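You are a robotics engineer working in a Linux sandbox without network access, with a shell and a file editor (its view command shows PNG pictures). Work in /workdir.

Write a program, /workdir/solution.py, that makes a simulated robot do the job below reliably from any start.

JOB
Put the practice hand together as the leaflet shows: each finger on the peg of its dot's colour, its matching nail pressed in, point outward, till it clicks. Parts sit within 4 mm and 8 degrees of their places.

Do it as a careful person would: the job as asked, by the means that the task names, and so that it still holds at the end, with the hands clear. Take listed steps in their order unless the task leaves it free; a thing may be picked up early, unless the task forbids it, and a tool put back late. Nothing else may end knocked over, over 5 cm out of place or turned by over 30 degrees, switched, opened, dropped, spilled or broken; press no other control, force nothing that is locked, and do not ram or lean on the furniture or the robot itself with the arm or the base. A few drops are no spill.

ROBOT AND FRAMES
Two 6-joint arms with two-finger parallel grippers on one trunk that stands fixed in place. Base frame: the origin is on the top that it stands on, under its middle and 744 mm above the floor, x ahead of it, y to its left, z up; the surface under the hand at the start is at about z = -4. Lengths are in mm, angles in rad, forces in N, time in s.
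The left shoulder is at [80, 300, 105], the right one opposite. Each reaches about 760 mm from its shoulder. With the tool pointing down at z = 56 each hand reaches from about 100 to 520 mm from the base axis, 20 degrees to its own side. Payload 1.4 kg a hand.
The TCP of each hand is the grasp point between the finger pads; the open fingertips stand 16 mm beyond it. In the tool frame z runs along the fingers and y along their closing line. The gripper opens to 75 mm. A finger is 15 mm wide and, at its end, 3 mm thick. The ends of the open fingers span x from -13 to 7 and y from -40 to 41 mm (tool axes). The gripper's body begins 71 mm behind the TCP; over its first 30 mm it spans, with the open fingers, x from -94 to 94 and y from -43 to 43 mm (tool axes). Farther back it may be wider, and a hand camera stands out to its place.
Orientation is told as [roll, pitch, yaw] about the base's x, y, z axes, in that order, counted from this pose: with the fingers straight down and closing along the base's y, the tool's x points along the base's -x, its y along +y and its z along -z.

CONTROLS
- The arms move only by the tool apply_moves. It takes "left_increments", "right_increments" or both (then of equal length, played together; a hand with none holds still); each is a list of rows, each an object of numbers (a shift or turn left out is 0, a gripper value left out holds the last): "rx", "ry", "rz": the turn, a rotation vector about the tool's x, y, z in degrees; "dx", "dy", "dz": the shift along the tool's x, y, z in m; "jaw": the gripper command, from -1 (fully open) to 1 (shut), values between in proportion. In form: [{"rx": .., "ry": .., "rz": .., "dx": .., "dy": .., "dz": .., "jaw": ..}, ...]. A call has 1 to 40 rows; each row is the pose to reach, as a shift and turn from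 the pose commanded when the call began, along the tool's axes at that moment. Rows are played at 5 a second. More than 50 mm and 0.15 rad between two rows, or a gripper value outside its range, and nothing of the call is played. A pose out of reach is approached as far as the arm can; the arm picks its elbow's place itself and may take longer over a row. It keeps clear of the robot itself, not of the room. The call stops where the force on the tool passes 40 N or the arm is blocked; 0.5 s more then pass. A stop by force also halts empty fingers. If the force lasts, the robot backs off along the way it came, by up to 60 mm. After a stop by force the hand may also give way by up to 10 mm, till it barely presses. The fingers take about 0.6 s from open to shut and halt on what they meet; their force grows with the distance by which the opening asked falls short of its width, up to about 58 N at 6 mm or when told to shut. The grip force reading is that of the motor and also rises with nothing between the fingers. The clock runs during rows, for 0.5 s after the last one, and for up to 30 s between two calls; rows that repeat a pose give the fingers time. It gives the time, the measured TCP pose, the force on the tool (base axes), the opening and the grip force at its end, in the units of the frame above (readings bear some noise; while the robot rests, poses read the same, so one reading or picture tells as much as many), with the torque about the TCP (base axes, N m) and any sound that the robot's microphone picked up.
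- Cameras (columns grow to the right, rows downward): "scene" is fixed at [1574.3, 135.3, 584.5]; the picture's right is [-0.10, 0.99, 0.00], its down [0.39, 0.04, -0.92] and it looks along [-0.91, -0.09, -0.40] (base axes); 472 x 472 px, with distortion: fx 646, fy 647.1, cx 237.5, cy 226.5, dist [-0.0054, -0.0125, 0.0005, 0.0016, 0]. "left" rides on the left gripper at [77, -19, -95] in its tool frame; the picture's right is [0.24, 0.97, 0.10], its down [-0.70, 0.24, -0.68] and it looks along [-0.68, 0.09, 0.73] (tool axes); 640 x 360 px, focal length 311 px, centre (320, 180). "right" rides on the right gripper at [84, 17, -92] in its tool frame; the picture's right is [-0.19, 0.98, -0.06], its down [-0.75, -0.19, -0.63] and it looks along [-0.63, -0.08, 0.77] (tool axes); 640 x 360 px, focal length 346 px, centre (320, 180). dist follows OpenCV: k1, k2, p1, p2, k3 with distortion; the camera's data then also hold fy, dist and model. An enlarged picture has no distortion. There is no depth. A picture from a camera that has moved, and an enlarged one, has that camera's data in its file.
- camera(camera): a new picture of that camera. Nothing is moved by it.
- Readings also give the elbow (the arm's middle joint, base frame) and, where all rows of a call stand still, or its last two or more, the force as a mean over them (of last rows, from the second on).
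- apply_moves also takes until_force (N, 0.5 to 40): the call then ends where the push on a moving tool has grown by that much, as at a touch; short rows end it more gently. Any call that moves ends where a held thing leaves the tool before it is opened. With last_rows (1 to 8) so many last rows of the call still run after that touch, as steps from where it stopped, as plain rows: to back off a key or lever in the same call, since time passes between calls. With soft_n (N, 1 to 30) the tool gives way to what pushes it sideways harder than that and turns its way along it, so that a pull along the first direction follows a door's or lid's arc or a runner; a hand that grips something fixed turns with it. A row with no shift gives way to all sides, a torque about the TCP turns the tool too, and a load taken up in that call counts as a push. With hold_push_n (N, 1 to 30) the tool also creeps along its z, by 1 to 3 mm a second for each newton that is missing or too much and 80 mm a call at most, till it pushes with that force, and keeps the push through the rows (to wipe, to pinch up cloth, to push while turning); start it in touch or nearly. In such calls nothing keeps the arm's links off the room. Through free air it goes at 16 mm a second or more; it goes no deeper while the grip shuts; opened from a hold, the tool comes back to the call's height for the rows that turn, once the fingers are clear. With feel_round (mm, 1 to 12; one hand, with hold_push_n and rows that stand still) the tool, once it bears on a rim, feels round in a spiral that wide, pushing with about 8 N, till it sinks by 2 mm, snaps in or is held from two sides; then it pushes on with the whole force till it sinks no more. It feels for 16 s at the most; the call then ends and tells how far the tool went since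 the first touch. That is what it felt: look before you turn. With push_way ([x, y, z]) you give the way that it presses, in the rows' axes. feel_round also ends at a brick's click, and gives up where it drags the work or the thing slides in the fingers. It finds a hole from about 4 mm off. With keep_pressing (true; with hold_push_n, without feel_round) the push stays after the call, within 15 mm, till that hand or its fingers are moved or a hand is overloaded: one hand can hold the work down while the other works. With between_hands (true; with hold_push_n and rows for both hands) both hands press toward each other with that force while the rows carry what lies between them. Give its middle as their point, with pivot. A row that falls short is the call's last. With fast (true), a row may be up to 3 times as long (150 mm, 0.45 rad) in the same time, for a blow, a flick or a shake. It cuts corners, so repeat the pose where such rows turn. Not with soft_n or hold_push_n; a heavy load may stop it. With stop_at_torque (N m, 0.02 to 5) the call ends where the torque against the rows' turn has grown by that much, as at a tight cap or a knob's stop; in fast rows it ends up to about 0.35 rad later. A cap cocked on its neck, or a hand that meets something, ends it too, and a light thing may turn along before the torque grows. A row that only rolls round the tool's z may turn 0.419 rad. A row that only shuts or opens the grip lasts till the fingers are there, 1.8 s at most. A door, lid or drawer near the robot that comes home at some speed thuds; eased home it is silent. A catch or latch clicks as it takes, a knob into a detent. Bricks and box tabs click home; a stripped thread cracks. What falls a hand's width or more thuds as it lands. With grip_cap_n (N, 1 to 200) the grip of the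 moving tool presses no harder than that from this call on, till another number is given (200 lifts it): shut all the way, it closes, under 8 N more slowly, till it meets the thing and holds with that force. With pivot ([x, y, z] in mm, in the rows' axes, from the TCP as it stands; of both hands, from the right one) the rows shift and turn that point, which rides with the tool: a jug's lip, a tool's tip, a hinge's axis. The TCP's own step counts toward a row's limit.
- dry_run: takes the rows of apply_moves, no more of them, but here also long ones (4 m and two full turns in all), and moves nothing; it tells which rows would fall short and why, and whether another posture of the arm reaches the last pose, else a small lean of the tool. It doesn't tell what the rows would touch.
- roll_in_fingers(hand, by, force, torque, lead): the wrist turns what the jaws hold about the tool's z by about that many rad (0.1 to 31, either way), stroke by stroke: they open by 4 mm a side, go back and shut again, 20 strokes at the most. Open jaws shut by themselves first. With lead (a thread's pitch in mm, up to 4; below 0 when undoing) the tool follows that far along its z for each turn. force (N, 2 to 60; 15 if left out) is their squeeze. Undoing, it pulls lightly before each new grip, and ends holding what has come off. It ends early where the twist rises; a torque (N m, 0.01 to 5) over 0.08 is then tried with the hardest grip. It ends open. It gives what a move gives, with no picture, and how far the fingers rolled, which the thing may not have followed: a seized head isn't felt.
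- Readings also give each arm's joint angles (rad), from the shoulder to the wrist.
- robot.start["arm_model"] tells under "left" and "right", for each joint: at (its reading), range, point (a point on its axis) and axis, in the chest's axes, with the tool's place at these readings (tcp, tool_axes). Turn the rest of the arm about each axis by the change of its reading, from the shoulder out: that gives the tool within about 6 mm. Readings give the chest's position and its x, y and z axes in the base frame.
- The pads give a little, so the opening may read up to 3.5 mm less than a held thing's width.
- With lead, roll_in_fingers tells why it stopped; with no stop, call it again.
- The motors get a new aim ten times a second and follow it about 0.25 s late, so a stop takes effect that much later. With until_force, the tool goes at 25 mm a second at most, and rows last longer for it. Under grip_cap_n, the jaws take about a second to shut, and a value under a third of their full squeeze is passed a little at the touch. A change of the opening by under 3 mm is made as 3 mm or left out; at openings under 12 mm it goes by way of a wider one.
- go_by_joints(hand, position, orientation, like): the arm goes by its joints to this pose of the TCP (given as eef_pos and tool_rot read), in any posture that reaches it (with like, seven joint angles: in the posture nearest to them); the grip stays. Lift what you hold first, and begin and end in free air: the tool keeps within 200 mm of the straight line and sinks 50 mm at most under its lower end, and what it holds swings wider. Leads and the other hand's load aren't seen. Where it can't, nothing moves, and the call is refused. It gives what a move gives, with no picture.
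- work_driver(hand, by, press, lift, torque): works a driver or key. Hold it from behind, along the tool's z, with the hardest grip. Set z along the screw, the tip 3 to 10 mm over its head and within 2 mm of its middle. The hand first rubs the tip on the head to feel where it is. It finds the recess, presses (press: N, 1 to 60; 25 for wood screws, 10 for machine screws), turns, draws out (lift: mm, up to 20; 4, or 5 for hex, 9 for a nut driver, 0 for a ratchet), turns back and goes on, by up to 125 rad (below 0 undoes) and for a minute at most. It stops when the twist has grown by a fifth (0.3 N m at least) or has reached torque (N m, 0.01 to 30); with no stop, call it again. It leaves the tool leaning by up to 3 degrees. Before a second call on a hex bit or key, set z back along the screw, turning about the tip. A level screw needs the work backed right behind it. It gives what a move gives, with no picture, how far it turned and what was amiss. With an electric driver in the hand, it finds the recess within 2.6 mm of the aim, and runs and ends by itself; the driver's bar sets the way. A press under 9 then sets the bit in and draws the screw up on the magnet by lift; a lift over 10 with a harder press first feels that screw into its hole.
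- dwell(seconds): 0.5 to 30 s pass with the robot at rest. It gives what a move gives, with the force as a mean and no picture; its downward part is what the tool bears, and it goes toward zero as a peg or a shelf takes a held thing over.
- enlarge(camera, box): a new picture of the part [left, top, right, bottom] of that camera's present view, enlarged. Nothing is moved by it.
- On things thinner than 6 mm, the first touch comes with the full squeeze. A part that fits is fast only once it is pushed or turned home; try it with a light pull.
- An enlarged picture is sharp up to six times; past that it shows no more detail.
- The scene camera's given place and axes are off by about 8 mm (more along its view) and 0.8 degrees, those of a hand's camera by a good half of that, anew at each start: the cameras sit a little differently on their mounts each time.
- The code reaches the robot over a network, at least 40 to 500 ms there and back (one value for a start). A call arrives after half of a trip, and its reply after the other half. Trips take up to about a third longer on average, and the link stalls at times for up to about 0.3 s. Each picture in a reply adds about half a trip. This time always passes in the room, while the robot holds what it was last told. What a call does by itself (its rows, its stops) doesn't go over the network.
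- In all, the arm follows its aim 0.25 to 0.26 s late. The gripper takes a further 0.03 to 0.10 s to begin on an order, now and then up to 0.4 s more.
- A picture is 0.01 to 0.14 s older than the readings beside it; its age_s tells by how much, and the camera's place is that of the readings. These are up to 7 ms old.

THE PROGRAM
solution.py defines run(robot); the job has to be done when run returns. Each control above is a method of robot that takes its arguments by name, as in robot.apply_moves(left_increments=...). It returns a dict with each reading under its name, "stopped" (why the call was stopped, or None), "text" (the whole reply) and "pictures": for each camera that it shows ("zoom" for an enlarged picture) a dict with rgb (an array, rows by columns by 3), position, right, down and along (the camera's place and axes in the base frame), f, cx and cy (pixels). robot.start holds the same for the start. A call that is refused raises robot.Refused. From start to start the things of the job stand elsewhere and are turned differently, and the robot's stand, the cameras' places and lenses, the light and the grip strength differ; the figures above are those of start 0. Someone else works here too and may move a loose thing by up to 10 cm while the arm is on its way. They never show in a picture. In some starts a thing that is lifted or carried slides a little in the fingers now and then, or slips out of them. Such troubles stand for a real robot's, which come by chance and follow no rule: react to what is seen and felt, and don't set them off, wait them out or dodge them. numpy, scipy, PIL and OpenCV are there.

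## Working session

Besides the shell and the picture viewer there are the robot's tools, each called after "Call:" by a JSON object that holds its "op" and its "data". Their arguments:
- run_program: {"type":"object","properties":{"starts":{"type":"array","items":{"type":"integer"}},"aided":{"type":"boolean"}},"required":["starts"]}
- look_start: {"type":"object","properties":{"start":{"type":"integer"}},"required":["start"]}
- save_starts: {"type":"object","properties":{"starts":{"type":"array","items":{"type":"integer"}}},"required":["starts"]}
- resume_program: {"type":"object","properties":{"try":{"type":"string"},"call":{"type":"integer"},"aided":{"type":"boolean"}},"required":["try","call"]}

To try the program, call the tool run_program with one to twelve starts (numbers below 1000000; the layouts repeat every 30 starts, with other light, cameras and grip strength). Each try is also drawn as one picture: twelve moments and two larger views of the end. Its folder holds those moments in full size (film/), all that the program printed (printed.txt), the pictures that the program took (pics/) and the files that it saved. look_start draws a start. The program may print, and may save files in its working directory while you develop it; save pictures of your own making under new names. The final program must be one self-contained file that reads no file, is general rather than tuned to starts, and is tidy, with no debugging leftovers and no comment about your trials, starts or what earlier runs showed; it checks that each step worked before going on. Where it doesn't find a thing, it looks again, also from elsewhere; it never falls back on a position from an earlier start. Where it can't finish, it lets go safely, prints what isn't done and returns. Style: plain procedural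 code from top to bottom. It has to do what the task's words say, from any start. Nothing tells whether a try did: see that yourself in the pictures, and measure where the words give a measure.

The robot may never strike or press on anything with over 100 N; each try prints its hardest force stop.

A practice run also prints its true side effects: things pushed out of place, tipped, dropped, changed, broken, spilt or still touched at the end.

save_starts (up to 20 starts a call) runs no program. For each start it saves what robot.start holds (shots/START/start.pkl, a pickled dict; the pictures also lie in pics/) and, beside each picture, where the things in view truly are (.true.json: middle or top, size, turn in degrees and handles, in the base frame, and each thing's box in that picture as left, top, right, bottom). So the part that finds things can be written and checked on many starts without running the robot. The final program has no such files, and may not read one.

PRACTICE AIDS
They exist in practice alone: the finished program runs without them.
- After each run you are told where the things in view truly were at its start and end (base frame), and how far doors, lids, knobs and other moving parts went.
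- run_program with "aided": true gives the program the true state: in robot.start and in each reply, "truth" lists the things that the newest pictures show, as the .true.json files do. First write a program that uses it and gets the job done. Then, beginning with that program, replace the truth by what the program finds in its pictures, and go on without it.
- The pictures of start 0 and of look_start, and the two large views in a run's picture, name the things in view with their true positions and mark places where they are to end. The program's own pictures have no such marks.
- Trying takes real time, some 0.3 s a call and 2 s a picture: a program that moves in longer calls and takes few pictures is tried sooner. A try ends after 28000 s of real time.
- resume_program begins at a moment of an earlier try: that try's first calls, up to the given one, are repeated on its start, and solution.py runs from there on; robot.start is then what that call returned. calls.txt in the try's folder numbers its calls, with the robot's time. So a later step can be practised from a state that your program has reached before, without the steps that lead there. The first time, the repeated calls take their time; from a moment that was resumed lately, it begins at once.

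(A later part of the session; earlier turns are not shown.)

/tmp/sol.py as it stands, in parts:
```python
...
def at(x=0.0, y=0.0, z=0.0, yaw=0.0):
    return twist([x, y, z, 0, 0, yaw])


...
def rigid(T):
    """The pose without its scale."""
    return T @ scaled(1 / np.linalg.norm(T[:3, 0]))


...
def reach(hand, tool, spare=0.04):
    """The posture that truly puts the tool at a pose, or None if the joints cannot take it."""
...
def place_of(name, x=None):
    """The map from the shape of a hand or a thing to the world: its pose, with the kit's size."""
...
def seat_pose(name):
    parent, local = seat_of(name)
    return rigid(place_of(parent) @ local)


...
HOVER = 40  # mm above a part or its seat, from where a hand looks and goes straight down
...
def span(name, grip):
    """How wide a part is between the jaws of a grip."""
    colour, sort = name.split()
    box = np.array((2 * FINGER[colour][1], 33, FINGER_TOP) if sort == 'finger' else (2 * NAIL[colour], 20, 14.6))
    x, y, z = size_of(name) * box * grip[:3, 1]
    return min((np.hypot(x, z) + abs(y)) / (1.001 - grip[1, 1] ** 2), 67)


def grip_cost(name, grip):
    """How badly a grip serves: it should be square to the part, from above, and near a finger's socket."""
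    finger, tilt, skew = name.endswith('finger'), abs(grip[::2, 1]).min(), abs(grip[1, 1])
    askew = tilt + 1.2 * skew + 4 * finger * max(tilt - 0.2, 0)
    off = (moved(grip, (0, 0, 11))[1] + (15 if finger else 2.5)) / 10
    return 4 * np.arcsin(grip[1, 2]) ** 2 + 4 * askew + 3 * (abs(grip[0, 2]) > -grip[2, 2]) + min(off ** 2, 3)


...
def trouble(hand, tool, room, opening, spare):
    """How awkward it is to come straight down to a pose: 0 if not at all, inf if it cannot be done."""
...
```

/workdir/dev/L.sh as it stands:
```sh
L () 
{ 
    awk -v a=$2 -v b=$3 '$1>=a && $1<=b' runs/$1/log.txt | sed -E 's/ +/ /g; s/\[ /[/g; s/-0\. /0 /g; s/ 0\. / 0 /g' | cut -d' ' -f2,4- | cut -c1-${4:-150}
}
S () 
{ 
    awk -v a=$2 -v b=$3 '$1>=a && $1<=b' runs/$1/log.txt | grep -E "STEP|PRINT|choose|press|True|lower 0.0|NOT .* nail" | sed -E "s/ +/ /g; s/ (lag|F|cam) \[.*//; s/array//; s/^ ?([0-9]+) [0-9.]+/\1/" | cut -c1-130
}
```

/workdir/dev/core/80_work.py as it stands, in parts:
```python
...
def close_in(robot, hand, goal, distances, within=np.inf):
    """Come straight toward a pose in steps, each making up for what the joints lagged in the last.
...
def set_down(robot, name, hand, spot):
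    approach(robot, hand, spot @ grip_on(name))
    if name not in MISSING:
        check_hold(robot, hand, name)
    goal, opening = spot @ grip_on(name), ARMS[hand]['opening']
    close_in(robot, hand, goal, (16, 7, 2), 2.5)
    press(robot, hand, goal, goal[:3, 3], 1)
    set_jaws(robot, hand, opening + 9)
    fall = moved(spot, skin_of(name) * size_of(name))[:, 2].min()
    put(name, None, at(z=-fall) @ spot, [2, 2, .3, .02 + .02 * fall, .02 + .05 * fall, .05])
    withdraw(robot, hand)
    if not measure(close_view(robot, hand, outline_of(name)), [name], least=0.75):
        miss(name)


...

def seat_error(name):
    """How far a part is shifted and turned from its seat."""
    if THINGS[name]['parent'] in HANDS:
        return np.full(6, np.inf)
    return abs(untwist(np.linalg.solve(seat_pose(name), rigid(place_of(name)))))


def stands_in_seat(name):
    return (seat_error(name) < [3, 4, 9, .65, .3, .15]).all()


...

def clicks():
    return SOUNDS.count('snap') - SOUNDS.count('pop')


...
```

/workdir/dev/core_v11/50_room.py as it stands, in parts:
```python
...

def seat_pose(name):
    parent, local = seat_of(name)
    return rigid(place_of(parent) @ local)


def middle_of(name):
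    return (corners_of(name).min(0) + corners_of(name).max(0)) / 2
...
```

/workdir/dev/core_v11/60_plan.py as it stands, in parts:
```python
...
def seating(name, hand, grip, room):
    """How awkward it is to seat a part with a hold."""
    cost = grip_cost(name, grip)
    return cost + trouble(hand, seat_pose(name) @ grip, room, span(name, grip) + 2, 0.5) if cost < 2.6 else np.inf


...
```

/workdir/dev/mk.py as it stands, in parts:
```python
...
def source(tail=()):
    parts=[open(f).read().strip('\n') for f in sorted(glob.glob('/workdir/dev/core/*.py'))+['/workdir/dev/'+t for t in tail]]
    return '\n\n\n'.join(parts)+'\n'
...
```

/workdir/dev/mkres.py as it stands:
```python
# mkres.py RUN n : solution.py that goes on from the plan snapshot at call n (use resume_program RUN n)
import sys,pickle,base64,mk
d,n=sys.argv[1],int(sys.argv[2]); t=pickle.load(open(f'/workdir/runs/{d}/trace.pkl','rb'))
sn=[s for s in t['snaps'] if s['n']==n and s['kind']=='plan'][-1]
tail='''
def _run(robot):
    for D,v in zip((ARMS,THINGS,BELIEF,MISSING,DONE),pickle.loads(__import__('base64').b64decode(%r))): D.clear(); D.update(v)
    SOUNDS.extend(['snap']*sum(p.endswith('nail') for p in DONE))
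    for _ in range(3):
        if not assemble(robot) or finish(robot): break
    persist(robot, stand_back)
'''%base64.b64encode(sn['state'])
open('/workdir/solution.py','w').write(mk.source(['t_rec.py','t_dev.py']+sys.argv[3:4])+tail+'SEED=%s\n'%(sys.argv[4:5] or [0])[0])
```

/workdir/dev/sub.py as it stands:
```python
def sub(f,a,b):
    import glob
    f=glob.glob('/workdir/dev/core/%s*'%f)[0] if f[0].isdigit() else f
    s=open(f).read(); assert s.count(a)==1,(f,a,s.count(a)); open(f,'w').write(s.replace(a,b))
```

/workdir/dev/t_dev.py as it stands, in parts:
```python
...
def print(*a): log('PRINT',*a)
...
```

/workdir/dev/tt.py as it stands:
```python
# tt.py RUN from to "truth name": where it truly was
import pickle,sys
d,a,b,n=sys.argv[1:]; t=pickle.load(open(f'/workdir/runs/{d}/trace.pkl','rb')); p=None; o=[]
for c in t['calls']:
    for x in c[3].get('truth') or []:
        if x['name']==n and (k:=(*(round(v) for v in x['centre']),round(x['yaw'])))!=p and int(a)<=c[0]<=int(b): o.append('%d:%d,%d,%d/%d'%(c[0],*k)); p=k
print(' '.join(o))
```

```bash
cd /workdir/dev && grep -n "def seat_pose" core/*.py && python3 - <<'E'
from sub import sub
import glob
s=open('core/80_work.py').read(); part=s[s.index('def seat_error'):s.index('def clicks')]
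sub('80',part,'')
f=[f for f in glob.glob('core/*.py') if 'def seat_pose' in open(f).read()][0]
sub(f,'''    return rigid(place_of(parent) @ local)


''','''    return rigid(place_of(parent) @ local)


'''+part)
sub('60','''    """How awkward it is to seat a part with a hold."""
    cost = grip_cost(name, grip)
    return cost + trouble(hand, seat_pose(name) @ grip, room, span(name, grip) + 2, 0.5) if cost < 2.6 else np.inf
''','''    """How awkward it is to seat a part with a hold. One that stands tipped in its seat is taken as it stands."""
    cost, tool = grip_cost(name, grip), rigid(place_of(name)) @ grip
    if cost > 2.6 or stands_in_seat(name) and any(reach(hand, at(z=z) @ tool, 0.04) is None for z in (0, HOVER)):
        return np.inf
    return cost + trouble(hand, seat_pose(name) @ grip, room, span(name, grip) + 2, 0.5)
''')
E
python3 mkres.py 040_start224 568
```

```text
core/50_room.py:28:def seat_pose(name):
```

Call:
{"op": "resume_program", "data": {"try": "040_start224", "call": 568, "aided": true}}

```text
start 224: the program ran to its end; ended at 1578 s after 497 calls; force stops 0; side effects: none; picture: runs/042_start224/film.png
truly, at the start (base frame, mm): practice hand board middle [317.0, 25.0, 22.0], turned -92.0 degrees; practice thumb middle [378.0, 174.0, 5.0], turned 102.0 degrees; practice index finger middle [287.0, 287.0, 5.0], turned -38.0 degrees; practice middle finger middle [273.0, 179.0, 5.0], turned 79.0 degrees; practice ring finger middle [85.0, 53.0, 5.0], turned 28.0 degrees; practice little finger middle [376.0, 340.0, 5.0], turned -140.0 degrees; yellow false nail middle [387.0, -184.0, 13.0], turned -82.0 degrees; blue false nail middle [356.0, -239.0, 13.0], turned -82.0 degrees; nail holder middle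 [320.0, -219.0, 4.0], turned -82.0 degrees; leaflet middle [576.0, 64.0, 131.0], turned -79.0 degrees
truly, at the end (base frame, mm): practice hand board middle [317.0, 25.0, 22.0], turned -92.0 degrees; practice thumb middle [341.0, -40.0, 17.0], turned -39.0 degrees; practice index finger middle [280.0, -8.0, 17.0], turned -72.0 degrees; practice middle finger middle [268.0, 26.0, 17.0], turned -87.0 degrees; practice ring finger middle [276.0, 60.0, 17.0], turned -101.0 degrees; practice little finger middle [297.0, 89.0, 17.0], turned -118.0 degrees; red false nail middle [322.0, -64.0, 19.0], turned -39.0 degrees; yellow false nail middle [241.0, -21.0, 19.0], turned -73.0 degrees; teal false nail middle [221.0, 23.0, 19.0], turned -87.0 degrees; blue false nail middle [233.0, 68.0, 19.0], turned -101.0 degrees; purple false nail middle [268.0, 104.0, 19.0], turned -117.0 degrees; nail holder middle [319.0, -220.0, 4.0], turned -82.0 degrees
10 done 497 calls 1000 s
```

```bash
cd /workdir && . dev/L.sh; L 042_start224 0 500 170 | grep -E "STEP|PRINT|TEXT|press|SEATED" | grep -v look_for | sed -E 's/ cam \[[^]]*\]//; s/ bob:.*pun:[0-9]+//; s/\] \[[^]]*\] F \[[^]]*\]/]/' | cut -c1-120; python3 dev/tt.py 042_start224 0 500 "red false nail"
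```

```text
0 STEP push_home red nail right [0.17 0.86 6.95 0.49 0.02 0 ]
17 press 0 5.4 [1.7 0.6 5.3] 17.4 rel [0.9 1.7 5.4 0.9 0.3 -0.1]
17 PRINT the red nail has not gone into its seat
18 STEP insert red nail right [1. -2.7 5.6] p0 r0 k0 t
31 press 0 5.2 [-0.1 -0.4 5.2] 17.4 rel [0.4 -0.4 5.2 0.2 -0.1 0 ]
32 press 4 4.7 [-0.4 -0.2 4.7] 17.4 rel [0.2 -0.5 4.7 0.3 -0.1 0 ]
33 press 11 4.2 [-0.9 0.3 4.2] 17.4 rel [-0.6 -0.5 4.2 0.2 -0.1 0.2]
34 press 18 3.4 [-0.8 -0.7 3.4] 17.4 rel [0.1 -1.1 3.4 0.2 -0.1 0.2]
35 press 2 4.4 [-0.4 -0.5 4.4] 17.4 rel [0.3 -0.7 4.4 0.3 -0.1 0.2]
40 PRINT the red nail is not where it was
52 STEP push_home red nail left [0.06 1.27 6.07 0.39 0.01 0.01]
74 PRINT the jaws have missed the red nail
88 STEP pick red nail right [0. -16.5 7.7] p-8 r180 k0 t None
107 STEP hand_over red nail right [0.2 -17.1 8.5] p-8 r179 k0 t -> [0. -2.7 7.7] p-16 r0 k0 r [408. 52. 191.]
133 STEP insert red nail left [0. -3.3 7.5] p-16 r0 k0 r
148 press 0 5.0 [-0.2 -0.5 5. ] 17.3 rel [0.1 -0.4 5. -0.1 -0.3 0 ]
149 press 4 4.2 [-0.1 -0.2 4.2] 17.3 rel [-0.1 -0.1 4.2 -0.1 -0.4 0.1]
150 press 11 3.1 [-1. 0 3.1] 17.3 rel [-0.9 -0.6 3.1 -0.2 -0.5 -0.1]
151 press 18 2.1 [-1.6 0.4 2.1] 17.3 rel [-1.6 -0.7 2.1 -0.2 -0.5 -0.1]
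152 press 24 -1.1 [-1.6 2.8 -1.1] 17.3 rel [-3.3 1.1 -1.1 -0.1 0.3 0 ]
153 press 29 -5.5 [-3.1 2.8 -5.5] 17.3 rel [-4.5 0.1 -5.5 0.1 0.9 0 ]
154 press 34 -6.1 [-3.5 3. -6.1] 17.3 rel [-5. 0 -6.1 0 1.1 -0.1]
156 press 2 4.0 [0.2 -0.5 4. ] 17.3 rel [0.3 -0.2 4. -0.2 -0.4 -0.1]
156 PRINT the red nail has come out of its seat
157 STEP insert red nail left [0.1 -3.3 7.5] p-16 r0 k0 r
162 PRINT the red finger is not where it was
211 STEP set_down red nail left [0.2 -3.3 7.4] p-16 r0 k0 r [134. -31. 1. 15. 3. 26.]
223 PRINT something is in the way of the left hand
224 STEP set_down red nail left [0.1 -3.2 7.4] p-16 r0 k0 r [123. -9. 1. 15. -2. -13.]
236 PRINT something is in the way of the left hand
237 STEP set_down red nail left [0.1 -3.1 7.5] p-15 r0 k0 r [116. -48. 1. 15. -2. -18.]
249 PRINT something is in the way of the left hand
250 STEP set_down red nail left [0.1 -3.1 7.5] p-15 r0 k0 r [127. 2. 1. 15. 4. 29.]
262 PRINT something is in the way of the left hand
263 STEP set_down red nail left [0.1 -3. 7.5] p-15 r0 k0 r [124. -35. 1. 11. 13. 97.]
275 PRINT something is in the way of the left hand
276 STEP set_down red nail left [0.1 -3. 7.4] p-15 r0 k0 r [131. -55. 1. 14. -7. -55.]
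289 PRINT something is in the way of the left hand
290 STEP set_down red nail left [0.1 -3. 7.5] p-15 r0 k0 r [120. -60. 1. 11. 13. 100.]
303 PRINT something is in the way of the left hand
304 STEP set_down red nail left [0.1 -3. 7.3] p-14 r0 k0 r [122. -9. 1. 10. 14. 109.]
316 PRINT something is in the way of the left hand
317 STEP set_down red nail left [0.1 -3. 7.3] p-14 r0 k0 r [117. -67. 1. 13. 10. 75.]
329 PRINT something is in the way of the left hand
330 STEP set_down red nail left [0.1 -3. 7.4] p-14 r0 k0 r [132. -60. 1. 15. 2. 18.]
343 PRINT something is in the way of the left hand
344 STEP set_down red nail left [0. -2.9 7.5] p-14 r0 k0 r [103. -23. 1. 15. 2. 19.]
356 PRINT something is in the way of the left hand
357 STEP set_down red nail left [0.1 -2.9 7.5] p-14 r0 k0 r [149. 16. 1. 15. -3. -24.]
370 press 1 9.1 [-0.4 0.5 9.1] 17.3 rel [-180.1 -62.5 -10.3 14.3 2.3 17.5]
374 PRINT the red nail is not where it was
410 STEP pick red finger right [0. -14.9 5.2] p0 r0 k0 t None
427 STEP insert red finger right [-0.3 -14.2 5.9] p0 r-1 k0 t
444 press 0 3.9 [0.1 0.5 3.8] 21.6 rel [-0.3 0.5 3.9 0.4 0.2 -0.1]
445 press 4 -0.0 [0 0.5 0 ] 21.6 rel [-0.3 0.3 0 0 0.2 0 ]
446 press 11 -1.1 [-0.1 0.5 -1. ] 21.6 rel [-0.4 0.3 -1.1 -0.2 0.2 0 ]
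447 press 2 0.1 [0.4 0 0.1] 21.6 rel [0.3 0.3 0.1 -0.1 0.3 0 ]
452 SEATED red finger [0.2 0 0.7 0.1 -0.1 0.4] 4
452 STEP push_home red nail left [0.02 0.16 3.41 0.25 0.01 0.01]
475 press 0 3.4 [0 0.2 3.4] 17.3 rel [-0.1 0.3 3.4 0.8 -0.1 0 ]
476 press 4 2.6 [-0.1 0.8 2.6] 17.3 rel [-0.5 0.7 2.6 0.6 -0.1 0 ]
477 press 11 1.6 [-0.8 0.9 1.6] 17.3 rel [-1.2 0.3 1.6 0.8 -0.1 -0.1]
478 TEXT ['heard: snap'] None
478 press 18 -2.4 [-1. 2.1 -2.4] 17.3 snap rel [-2.2 1.1 -2.3 1. 0.4 0.1]
479 press 2 0.1 [-0.3 0.5 0.1] 17.3 rel [-0.5 0.2 0.1 0.4 0.1 0.1]
484 SEATED red nail [0 -0.2 0.7 0.5 0.3 0.3] 5
484 STEP inspect [-1. -1.1 0.4 -0.3 0.4]
496 STEP stand_back [-1. -1. 0.6 -0.6 0 ]
1:321,-63,20/-41 16:323,-64,20/-40 17:324,-63,24/-40 18:324,-63,58/-40 19:324,-64,58/-40 24:322,-64,37/-40 25:322,-64,32/-40 27:322,-64,31/-40 28:323,-63,31/-40 29:323,-62,28/-40 30:323,-62,25/-40 31:323,-63,24/-40 33:323,-63,23/-40 36:322,-64,21/-39 74:355,-106,-1/112 104:355,-106,-1/113 105:355,-107,33/113 109:405,52,260/166 110:412,59,185/173 135:340,-46,63/-6 136:322,-62,60/-38 141:320,-60,42/-41 142:320,-62,34/-41 145:319,-62,30/-42 146:319,-63,27/-42 147:319,-63,25/-42 148:319,-63,24/-42 153:319,-63,23/-42 156:319,-63,24/-42 157:318,-62,57/-42 158:318,-61,57/-42 163:318,-61,94/-42 164:286,49,125/-82 165:285,49,125/-82 175:264,74,198/-90 187:352,305,305/72 188:345,356,351/102 189:345,356,352/102 201:345,2,206/140 212:140,-37,39/26 215:140,-37,13/26 216:139,-37,10/26 218:139,-37,10/25 224:139,-36,42/25 225:123,-17,40/-13 228:122,-16,12/-13 229:122,-17,9/-13 231:122,-17,9/-14 237:122,-15,42/-14 238:115,-54,38/-18 241:114,-55,14/-18 242:114,-54,9/-18 249:114,-54,9/-19 250:114,-54,41/-18 251:130,-5,36/29 254:130,-4,13/29 255:130,-4,9/29 263:130,-4,42/29 264:133,-33,36/96 267:133,-31,14/96 268:133,-32,9/97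 270:133,-33,9/97 273:132,-33,9/97 274:133,-33,9/97 275:132,-33,9/97 276:131,-31,42/97 277:169,-25,245/17 278:122,-59,37/-55 281:122,-59,13/-56 282:122,-58,9/-56 284:123,-58,9/-56 287:123,-59,9/-56 290:123,-58,42/-56 291:347,357,352/102 292:129,-57,39/100 295:129,-56,13/100 296:129,-57,9/100 303:129,-57,8/100 304:128,-57,41/100 305:128,-5,36/108 308:129,-4,12/108 309:129,-4,9/109 310:129,-4,8/109 315:129,-5,8/109 317:127,-4,42/109 318:129,-67,39/76 321:127,-66,13/75 322:127,-66,8/75 325:127,-67,8/75 330:126,-66,40/75 331:160,14,80/5 332:137,-64,37/17 335:137,-66,13/17 336:137,-66,8/17 344:136,-65,40/17 345:109,-29,36/18 348:108,-30,14/18 349:107,-29,8/18 357:106,-27,41/18 358:144,8,37/-25 361:144,9,14/-25 362:144,9,8/-25 370:145,9,8/-25 372:144,10,8/-26 424:144,10,8/-25 425:144,10,41/-25 428:320,-63,62/-40 433:320,-64,47/-40 434:320,-63,42/-40 437:320,-64,36/-40 438:320,-65,35/-40 439:321,-65,33/-40 440:322,-65,32/-40 441:321,-66,31/-40 443:323,-65,33/-40 444:321,-65,24/-40 445:321,-65,20/-40 448:321,-64,20/-40 474:322,-64,20/-39 475:322,-64,22/-39 478:322,-64,19/-39
```

```bash
cd /workdir && cat > /tmp/rim.py <<'E'
import glob,re,numpy as np,sys
np.set_printoptions(precision=2,suppress=True,linewidth=200)
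R=[]
for f in sorted(sum((glob.glob(f'/workdir/runs/{b}_*/log.txt') for b in sys.argv[1:]),[])):
    log=open(f).read().split('\n'); first=set()
    for i,l in enumerate(log):
        m=re.match(r'\s*(\d+) .*STEP insert (\w+) nail (\w+) \[(.*?)\] p(\S+) r(\S+) k\S+ (.)',l)
        if not m or m[2] in first: continue
        P={}
        for x in log[i+1:]:
            if 'STEP' in x: break
            k=re.search(r'press (\d+) .* rel \[(.*?)\]',x)
            if k: P[int(k[1])]=np.array(k[2].split(),float)
        if 0 not in P: continue
        first.add(m[2]); nan=np.full(6,np.nan)
        R.append(dict(run=f.split('/')[-2],c=m[2],h=m[3][0],p=int(m[5]),way=m[7],p0=P[0],p4=P.get(4,nan),p11=P.get(11,nan),end=P.get(2,nan),top=max(P)))
for c in ('teal','blue','yellow','purple','red'):
  for way in 'tr':
    r=[x for x in R if x['c']==c and x['way']==way]
    if not r: continue
    h0,h4,h11,he=(np.array([x[k][2] for x in r]) for k in('p0','p4','p11','end'))
    ok=he<2; E=np.array([x['end'] for x in r])[ok]; A=np.array([x['p0'] for x in r])
    print(c,way,len(r),'in@0 %d in@4 %d in@11 %d end %d'%((h0<3).sum(),(h4<3).sum(),((h11<2.5)|(h4<3)).sum(),ok.sum()),'aim',A[:,:2].mean(0),'final',E[:,:3].mean(0),'sd',E[:,:2].std(0))
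for x in R:
    if not x['p4'][2]<3: print(x['run'],x['c'],x['h'],x['p'],x['way'],x['p0'][:3],x['p4'][:3],x['p11'][:3],'end',x['end'][:3])
E
python3 /tmp/rim.py 035 036 037 040
```

```text
teal t 38 in@0 18 in@4 25 in@11 34 end 37 aim [-0.33  0.08] final [ 0.11 -0.09  0.2 ] sd [0.53 0.45]
teal r 10 in@0 4 in@4 8 in@11 10 end 9 aim [ 0.22 -0.26] final [-0.06 -0.21 -0.52] sd [0.45 0.45]
blue t 40 in@0 18 in@4 26 in@11 31 end 36 aim [-0.39  0.03] final [ 0.24 -0.23  0.18] sd [0.49 0.62]
blue r 8 in@0 4 in@4 6 in@11 8 end 8 aim [-0.14 -0.19] final [ 0.14 -0.4  -0.43] sd [0.42 0.46]
yellow t 36 in@0 20 in@4 24 in@11 33 end 34 aim [-0.22  0.2 ] final [ 0.15 -0.01 -0.19] sd [0.39 0.37]
yellow r 12 in@0 5 in@4 8 in@11 10 end 9 aim [-0.45 -0.05] final [-0.03  0.12 -0.54] sd [0.62 0.39]
purple t 38 in@0 21 in@4 24 in@11 33 end 32 aim [-0.08 -0.13] final [ 0.06 -0.08  0.23] sd [0.51 0.4 ]
purple r 10 in@0 5 in@4 10 in@11 10 end 10 aim [ 0.01 -0.38] final [-0.2  -0.14 -0.72] sd [0.31 0.31]
red t 38 in@0 17 in@4 22 in@11 30 end 33 aim [-0.06  0.25] final [-0.03 -0.29  0.2 ] sd [0.51 0.43]
red r 10 in@0 4 in@4 8 in@11 9 end 9 aim [-0.38 -0.15] final [-0.21  0.07 -0.67] sd [0.6  0.27]
035_start181 blue r 0 t [-2.   1.1  4.4] [nan nan nan] [nan nan nan] end [nan nan nan]
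035_start183 purple l -7 t [ 1.9 -0.   5. ] [nan nan nan] [nan nan nan] end [nan nan nan]
035_start184 teal r 0 t [0.3 0.3 5.1] [ 0.1 -0.3  3.9] [0.8 0.6 1.7] end [-0.3 -0.4  0.3]
035_start184 blue r 0 t [-0.1  0.1  5.1] [0.2 0.3 4.4] [0.9 0.8 2.9] end [-0.2 -0.4  0.1]
035_start184 yellow r 0 t [ 0.1 -0.4  4.1] [ 0.5 -0.1  3.4] [0.9 0.1 1.7] end [-0.1  0.3 -0.8]
035_start184 purple r 0 t [-0.4  0.2  5.5] [-0.1  0.3  3.6] [0.5 0.2 0.4] end [-0.3 -0.9  0.5]
035_start184 red r 0 t [-0.2  0.8  4.8] [-0.7  0.9  4.3] [0.5 0.3 3.5] end [-0.4 -0.9  1.1]
035_start186 teal r 0 t [-2.3  1.3  4.6] [nan nan nan] [nan nan nan] end [nan nan nan]
035_start187 blue r -15 t [-0.6 -1.9  5.1] [nan nan nan] [nan nan nan] end [nan nan nan]
035_start187 yellow l 0 r [-0.4 -0.4  4.4] [-0.2 -0.2  3.6] [ 0.1 -0.2  1.7] end [-0.5  0.4 -0.4]
035_start187 purple r 0 t [ 0.2 -0.6  5.3] [-0.   0.3  4.2] [0.  1.3 1.8] end [ 0.  -0.9 -0.4]
035_start187 red l 0 r [-0.4 -0.6  4.9] [ 0.2 -0.8  3.4] [ 0.2 -0.2  1.6] end [-0.3  0.2 -0.4]
035_start188 teal r 0 t [ 0.5 -0.2  5.4] [ 0.5 -0.4  4.6] [ 0.9 -0.1  1.9] end [-0.1 -0.2  0.6]
035_start188 blue r 0 t [ 0.3 -0.2  5.3] [ 0.1 -0.4  4.7] [0.8 0.5 2.6] end [ 0.  -0.7  0.5]
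035_start188 yellow r 7 t [-0.1 -0.1  4.7] [ 0.7 -0.   3.9] [ 0.3 -0.2  1.6] end [ 0.2 -0.  -0.2]
035_start188 purple r 0 t [ 0.3 -0.3  5.4] [ 0.3 -0.2  4.5] [ 0.6 -0.3  2.5] end [0.5 0.7 0.1]
035_start188 red r 0 t [ 0.  -0.   5.3] [-0.2  0.1  4.8] [-0.5  0.2  2.8] end [ 0.6 -0.6  0.5]
035_start189 teal r 0 t [-0.1  0.4  4.5] [-0.2  0.6  3.6] [-0.9  1.2  2.9] end [-0.2  0.1 -0.2]
035_start189 blue r 0 t [ 0.6 -0.3  5.1] [ 0.3 -0.1  4.4] [-0.1  0.2  2.6] end [ 0.3 -0.3  0.6]
035_start189 yellow r 0 t [-0.1  0.2  5.3] [-0.4  0.6  3.7] [-0.8  1.1  1.4] end [-0.4 -0.3 -0.1]
035_start189 purple r 0 t [0.2 0.2 4.7] [-0.2  0.1  3.7] [0.1 0.2 1.8] end [ 0.2 -0.  -0.2]
035_start189 red r 0 t [-0.3  0.2  4.5] [-0.5  0.8  3.7] [-0.6  1.1  1. ] end [-0.4  0.1 -0.3]
035_start190 teal r -15 r [-0.1  0.1  4.8] [0.3 0.1 3. ] [0.7 0.6 1. ] end [ 0.6  0.1 -1. ]
035_start190 blue r -16 r [ 0.4 -0.8  4.9] [ 0.5 -0.5  3.6] [ 0.9 -0.1  1.2] end [ 0.6 -0.1 -0.3]
035_start190 yellow l 0 r [-0.1  0.2  5.1] [ 0.2 -0.8  3.6] [ 1.  -0.4  0.3] end [ 0.7  0.3 -0.6]
035_start207 red r 0 r [-1.8  0.7  4.2] [nan nan nan] [nan nan nan] end [nan nan nan]
036_start191 purple r 0 t [-1.9 -0.   4.7] [nan nan nan] [nan nan nan] end [nan nan nan]
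036_start192 teal r -8 t [-0.1 -0.8  4.3] [-0.2  0.5  3.7] [1.6 0.2 1.9] end [-0.1 -0.2 -0. ]
036_start192 yellow r 0 t [ 0.6 -0.3  4.3] [1.  0.2 3.3] [1.8 0.4 2. ] end [ 0.3  0.1 -0.3]
036_start192 red r -8 t [0.1 0.3 5. ] [-0.1  0.4  4.4] [0.3 0.4 2.3] end [0.  0.3 0.6]
036_start193 teal r 0 t [-0.4 -0.5  5.1] [-0.2 -0.7  3.9] [-0.1 -0.7  3. ] end [ 0.2 -0.2  0.4]
036_start193 blue r 0 t [-0.7 -0.4  5.2] [-0.   0.2  4.1] [0.2 0.4 3.2] end [-0.  -2.4  0.6]
036_start193 yellow r 0 t [-0.7 -0.2  5. ] [-0.1 -0.   3.8] [-0.3 -0.4  2.1] end [ 0.3 -0.3  0.2]
036_start193 purple r 0 t [-0.1 -0.2  5.4] [ 0.1 -0.1  4.5] [ 0.7 -0.2  2.5] end [-0.  -0.4  0.5]
036_start193 red r 0 t [-0.5 -0.1  5.2] [-1.1 -0.1  3.7] [-0.6 -0.2  2.6] end [-0.1 -1.1  0.7]
036_start194 teal r 0 t [-0.9 -0.9  5.3] [-0.2 -0.8  4.1] [ 0.4 -0.1  2.8] end [-0.7 -0.9  0.2]
036_start194 blue r 0 t [-1.2  0.5  5.1] [-0.2  0.6  3.8] [0.3 1.2 2.6] end [-0.4 -0.8  0.2]
036_start194 yellow r 0 t [-0.6  0.4  4.9] [-0.3  0.3  3.8] [0.3 0.7 2.7] end [-0.2 -0.1 -0.5]
036_start194 purple r 0 t [-1.2  0.1  5.7] [-0.9  1.3  4. ] [-0.5  1.3  1.1] end [-1.  -0.1 -0.1]
036_start194 red r 0 t [-0.   0.5  5.7] [-0.5  0.4  4.5] [-0.3  0.4  4.1] end [-0.6 -1.   0.5]
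036_start195 blue r 0 t [-0.8  0.9  5.1] [-0.8  1.   3.2] [ 1.2  1.4 -0.4] end [ 0.8 -0.2  0.4]
036_start198 red r 8 t [0.3 1.9 4.7] [nan nan nan] [nan nan nan] end [nan nan nan]
036_start201 yellow r 8 t [-0.   0.1  4.4] [-0.4  0.7  4.2] [-0.8 -0.3  3.8] end [0.2 0.  4. ]
037_start204 teal r 0 t [ 0.1 -0.1  4.7] [-0.2 -0.2  3.8] [-0.1 -0.2  1.9] end [-0.1 -0.3  0. ]
037_start204 blue r 0 t [0.  0.1 4.9] [-0.2 -0.1  3.7] [0.5 0.1 1.6] end [-0.2  0.   0.2]
037_start204 purple r 0 t [-0.  -0.6  4.6] [ 0.1 -0.6  3.3] [ 0.4 -0.7  0.1] end [ 0.2 -0.6 -0.2]
037_start204 red r 0 t [-0.5  0.8  4.9] [-0.5  0.7  3.4] [-0.5  0.4  1.4] end [-0.4 -0.7 -0.8]
037_start206 yellow r 8 t [-1.5  1.8  4.3] [nan nan nan] [nan nan nan] end [nan nan nan]
037_start206 red r 7 t [-0.4 -0.1  4.2] [-0.7 -0.5  3.4] [-1.3 -1.   2.3] end [-1.3 -0.1  4.1]
037_start208 teal l 0 t [-1.4  0.   4.7] [-0.9  0.7  3.6] [-0.9  1.4  1.5] end [-0.8  0.8  0.1]
037_start208 purple l 0 t [-0.4 -0.7  5.1] [-0.4  0.5  3.4] [-0.1  1.   0.8] end [-0.6 -0.1  1.3]
037_start208 red l 0 t [0.2 0.7 4.7] [0.4 0.9 4. ] [0.9 1.  2.3] end [-0.1  0.3 -0.3]
037_start211 red r 0 t [-0.3  0.3  3.7] [0.3 0.4 3.1] [ 0.2 -0.1 -0.9] end [ 0.2 -0.4  0.1]
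037_start214 teal r 0 t [ 0.1 -0.4  4.8] [ 0.3 -0.2  4.1] [ 0.5 -0.3 -0.3] end [ 0.1 -0.2  0.4]
037_start214 blue r 0 t [-0.2 -0.   5.2] [0.2 0.1 4.2] [0.6 0.1 1.3] end [-0.  -0.2  0.5]
037_start214 yellow r 0 t [-0.7 -0.7  4.7] [-0.4 -0.7  3.2] [ 0.  -0.3  1.6] end [-0.4 -1.  -0.3]
037_start214 purple r 0 t [-0.3  0.1  5.5] [-0.   0.4  4.4] [0.7 0.4 2.4] end [ 0.1 -0.1  0.3]
037_start214 red r 0 t [-0.3  0.2  5.5] [-0.2  0.1  4.5] [-0.3  0.1  3.1] end [-0.2 -0.5  0.2]
040_start220 teal r -16 r [-0.  -0.4  4. ] [-0.6  0.   3. ] [0.1 0.4 0.3] end [ 0.3  0.1 -1.1]
040_start220 blue r -16 r [-0.2 -0.7  5.3] [ 0.3 -0.4  3.4] [-0.4  0.2  0.4] end [ 0.1 -0.3 -0.1]
040_start220 yellow l 0 r [-2.  -0.6  4.7] [nan nan nan] [nan nan nan] end [nan nan nan]
040_start221 red r 7 t [0.1 1.9 5. ] [nan nan nan] [nan nan nan] end [nan nan nan]
040_start222 teal r -9 t [-1.  -0.5  4.4] [-0.5 -0.4  3.5] [0.9 0.1 1.7] end [-0.7 -0.2  0.6]
040_start222 blue r -16 t [-0.2 -1.   5. ] [ 0.3 -0.4  3.3] [1.9 0.5 0.8] end [ 0.  -0.2  0.2]
040_start222 yellow r 0 t [0.7 0.  4.3] [ 1.2 -0.6  3.3] [ 2.1 -0.1  2.2] end [ 0.9 -0.2 -0.2]
040_start222 red r -7 t [0.  0.1 4.4] [0.3 0.1 3.9] [0.6 0.5 1.6] end [0.1 0.2 0.3]
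040_start223 teal r 0 t [-0.4  0.5  4.9] [0.2 0.5 3.9] [0.7 0.6 2.3] end [-0.2 -0.3  0.1]
040_start223 blue r 0 t [-0.3 -0.1  5.4] [ 0.1 -0.2  3.8] [0.5 0.4 1.8] end [-0.1 -0.5 -0.4]
040_start223 yellow r 0 t [0.1 0.3 4.3] [0.3 0.2 3. ] [0.5 0.1 0.8] end [ 0.2 -0.1 -0.3]
040_start223 purple r 0 t [-1.3 -0.2  5.3] [-0.7 -0.   4.2] [-0.8  0.   1.6] end [-1.  -0.1  0.3]
040_start223 red r 0 t [ 0.3 -0.2  4.8] [-0.4 -0.2  4.1] [-1.3  0.1  2.3] end [-0.1 -0.3 -0. ]
040_start224 teal r 0 t [ 0.  -0.1  4.5] [ 0.3 -0.1  3.5] [0.8 0.4 2.2] end [ 0.2 -0.8 -0.2]
040_start224 blue r 0 t [-0.4  0.4  5.5] [0.4 1.1 4.5] [0.3 0.8 2.7] end [-0.1 -0.4  0.4]
040_start224 yellow r 0 t [-0.2 -0.5  5. ] [ 0.1 -0.2  4. ] [0.4 0.  1.5] end [-0.  -0.5 -0.3]
040_start224 purple r 0 t [-0.3 -0.2  6. ] [0.1 1.1 4.2] [0.3 0.6 2. ] end [0.3 0.5 0.3]
040_start224 red r 0 t [-0.3  0.3  5.3] [-0.1  0.3  4.9] [-0.   0.2  4. ] end [-0.1  0.1  4.8]
040_start226 yellow l 0 r [-1.8  0.2  4.8] [nan nan nan] [nan nan nan] end [nan nan nan]
040_start229 purple r 0 t [1.8 0.1 4.9] [nan nan nan] [nan nan nan] end [nan nan nan]
040_start231 blue r 7 t [-0.4 -0.2  4.7] [-1.   0.3  4.5] [-0.8 -0.2  4.3] end [-0.5  0.1  4.7]
```

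```bash
cd /workdir/dev && python3 - <<'E'
from sub import sub
s=open('core/80_work.py').read()
if '(16, 7, 2), 2.5)' in s: sub('80','close_in(robot, hand, goal, (16, 7, 2), 2.5)','close_in(robot, hand, goal, (16, 7, 2), (2.5, 2.5, 3.5))')
E
cd /workdir && rm -rf dev/core_v12 && cp -r dev/core dev/core_v12 && python3 dev/mk.py && cp solution.py dev/final_v12.py && md5sum solution.py && wc -l solution.py && awk 'length>120' solution.py | wc -l; grep -n -i -E "truth|open\(|pickle|imread|start [0-9]|trial|debug|log\(" solution.py | head; python3 -m py_compile solution.py && echo compiled; diff dev/final_v10.py solution.py
```

```text
4e75df5849e91c153e8c1e28e03cf837  solution.py
1897 solution.py
0
407:    r, g, b = np.moveaxis(np.log(np.asarray(rgb, np.float32) + 14), -1, 0)
1425:    yield 5 * np.log(np.linalg.norm(sight) / distance) ** 2 + (np.linalg.norm(camera[:3, 3] - here) < distance / 4)
compiled
102a103
> TIP_SHARE = 0.83  # of a finger's width, what is left under its nail
946a948,962
> def seat_error(name):
>     """How far a part is shifted and turned from its seat."""
>     if THINGS[name]['parent'] in HANDS:
>         return np.full(6, np.inf)
>     return abs(untwist(np.linalg.solve(seat_pose(name), rigid(place_of(name)))))
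> 
> 
> def stands_in_seat(name):
>     return (seat_error(name) < [3, 4, 9, .65, .3, .15]).all()
> 
> 
> def sits_home(name):
>     return (seat_error(name) < [2.5, 2.5, 2.2, .1, .1, .1]).all()
> 
> 
1233,1235c1249,1253
<     """How awkward it is to seat a part with a hold."""
<     cost = grip_cost(name, grip)
<     return cost + trouble(hand, seat_pose(name) @ grip, room, span(name, grip) + 2, 0.5) if cost < 2.6 else np.inf
---
>     """How awkward it is to seat a part with a hold. One that stands tipped in its seat is taken as it stands."""
>     cost, tool = grip_cost(name, grip), rigid(place_of(name)) @ grip
>     if cost > 2.6 or stands_in_seat(name) and any(reach(hand, at(z=z) @ tool, 0.04) is None for z in (0, HOVER)):
>         return np.inf
>     return cost + trouble(hand, seat_pose(name) @ grip, room, span(name, grip) + 2, 0.5)
1609c1627
<     close_in(robot, hand, goal, (16, 7, 2), 2.5)
---
>     close_in(robot, hand, goal, (16, 7, 2), (2.5, 2.5, 3.5))
1670,1684d1687
< def seat_error(name):
<     """How far a part is shifted and turned from its seat."""
<     if THINGS[name]['parent'] in HANDS:
<         return np.full(6, np.inf)
<     return abs(untwist(np.linalg.solve(seat_pose(name), rigid(place_of(name)))))
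< 
< 
< def stands_in_seat(name):
<     return (seat_error(name) < [3, 3.5, 9, .35, .3, .15]).all()
< 
< 
< def sits_home(name):
<     return (seat_error(name) < [2.5, 2.5, 2.2, .1, .1, .1]).all()
< 
< 
1769a1773,1793
> def crooked_fingers(limit):
>     """The colours of the fingers whose play on the peg lets the nail lie over so many mm to one side."""
>     return [colour for colour in COLOURS
>             if abs(moved(np.linalg.inv(seat_pose(colour + ' finger')), centre_of(colour + ' nail'))[0]) > limit]
> 
> 
> def straighten(robot, colour):
>     """Close the jaws loosely round a finger's end, below its nail, so that it points the way of its peg."""
>     finger, nail = colour + ' finger', colour + ' nail'
>     hand, grip = seatings(nail)[0][0]
>     grip = at(z=-8) @ np.linalg.solve(rigid(place_of(finger)), seat_pose(nail)) @ grip
>     width = 2 * TIP_SHARE * FINGER[colour][1] * size_of(finger)
>     set_jaws(robot, hand, width + 14)
>     approach(robot, hand, seat_pose(finger) @ grip)
>     for heights, within in (((HOVER - 10, 24, 18), np.inf), ((9, 4, 0), (0.6, 0.6, 1.5))):
>         look_at_board(robot, hand, finger)
>         close_in(robot, hand, seat_pose(finger) @ grip, heights, within)
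>     set_jaws(robot, hand, width)
>     leave_in_seat(robot, hand, finger)
> 
> 
1841c1865
<         DONE.difference_update([part for part in DONE if not stands_in_seat(part)])
---
>         DONE.difference_update([part for part in DONE if not stands_in_seat(part) or MISSING.get(part, 0) > 1])
1844a1869,1876
> def finish(robot):
>     """Straighten the fingers, and tell whether the whole hand then shows as it should."""
>     for colour in crooked_fingers(2):
>         if not attempt(robot, straighten, colour):
>             break
>     return attempt(robot, inspect) and len(DONE) == len(PARTS) and not crooked_fingers(2.7)
> 
> 
1858c1890
<             if not assemble(robot) or attempt(robot, inspect) and len(DONE) == len(PARTS):
---
>             if not assemble(robot) or finish(robot):
```

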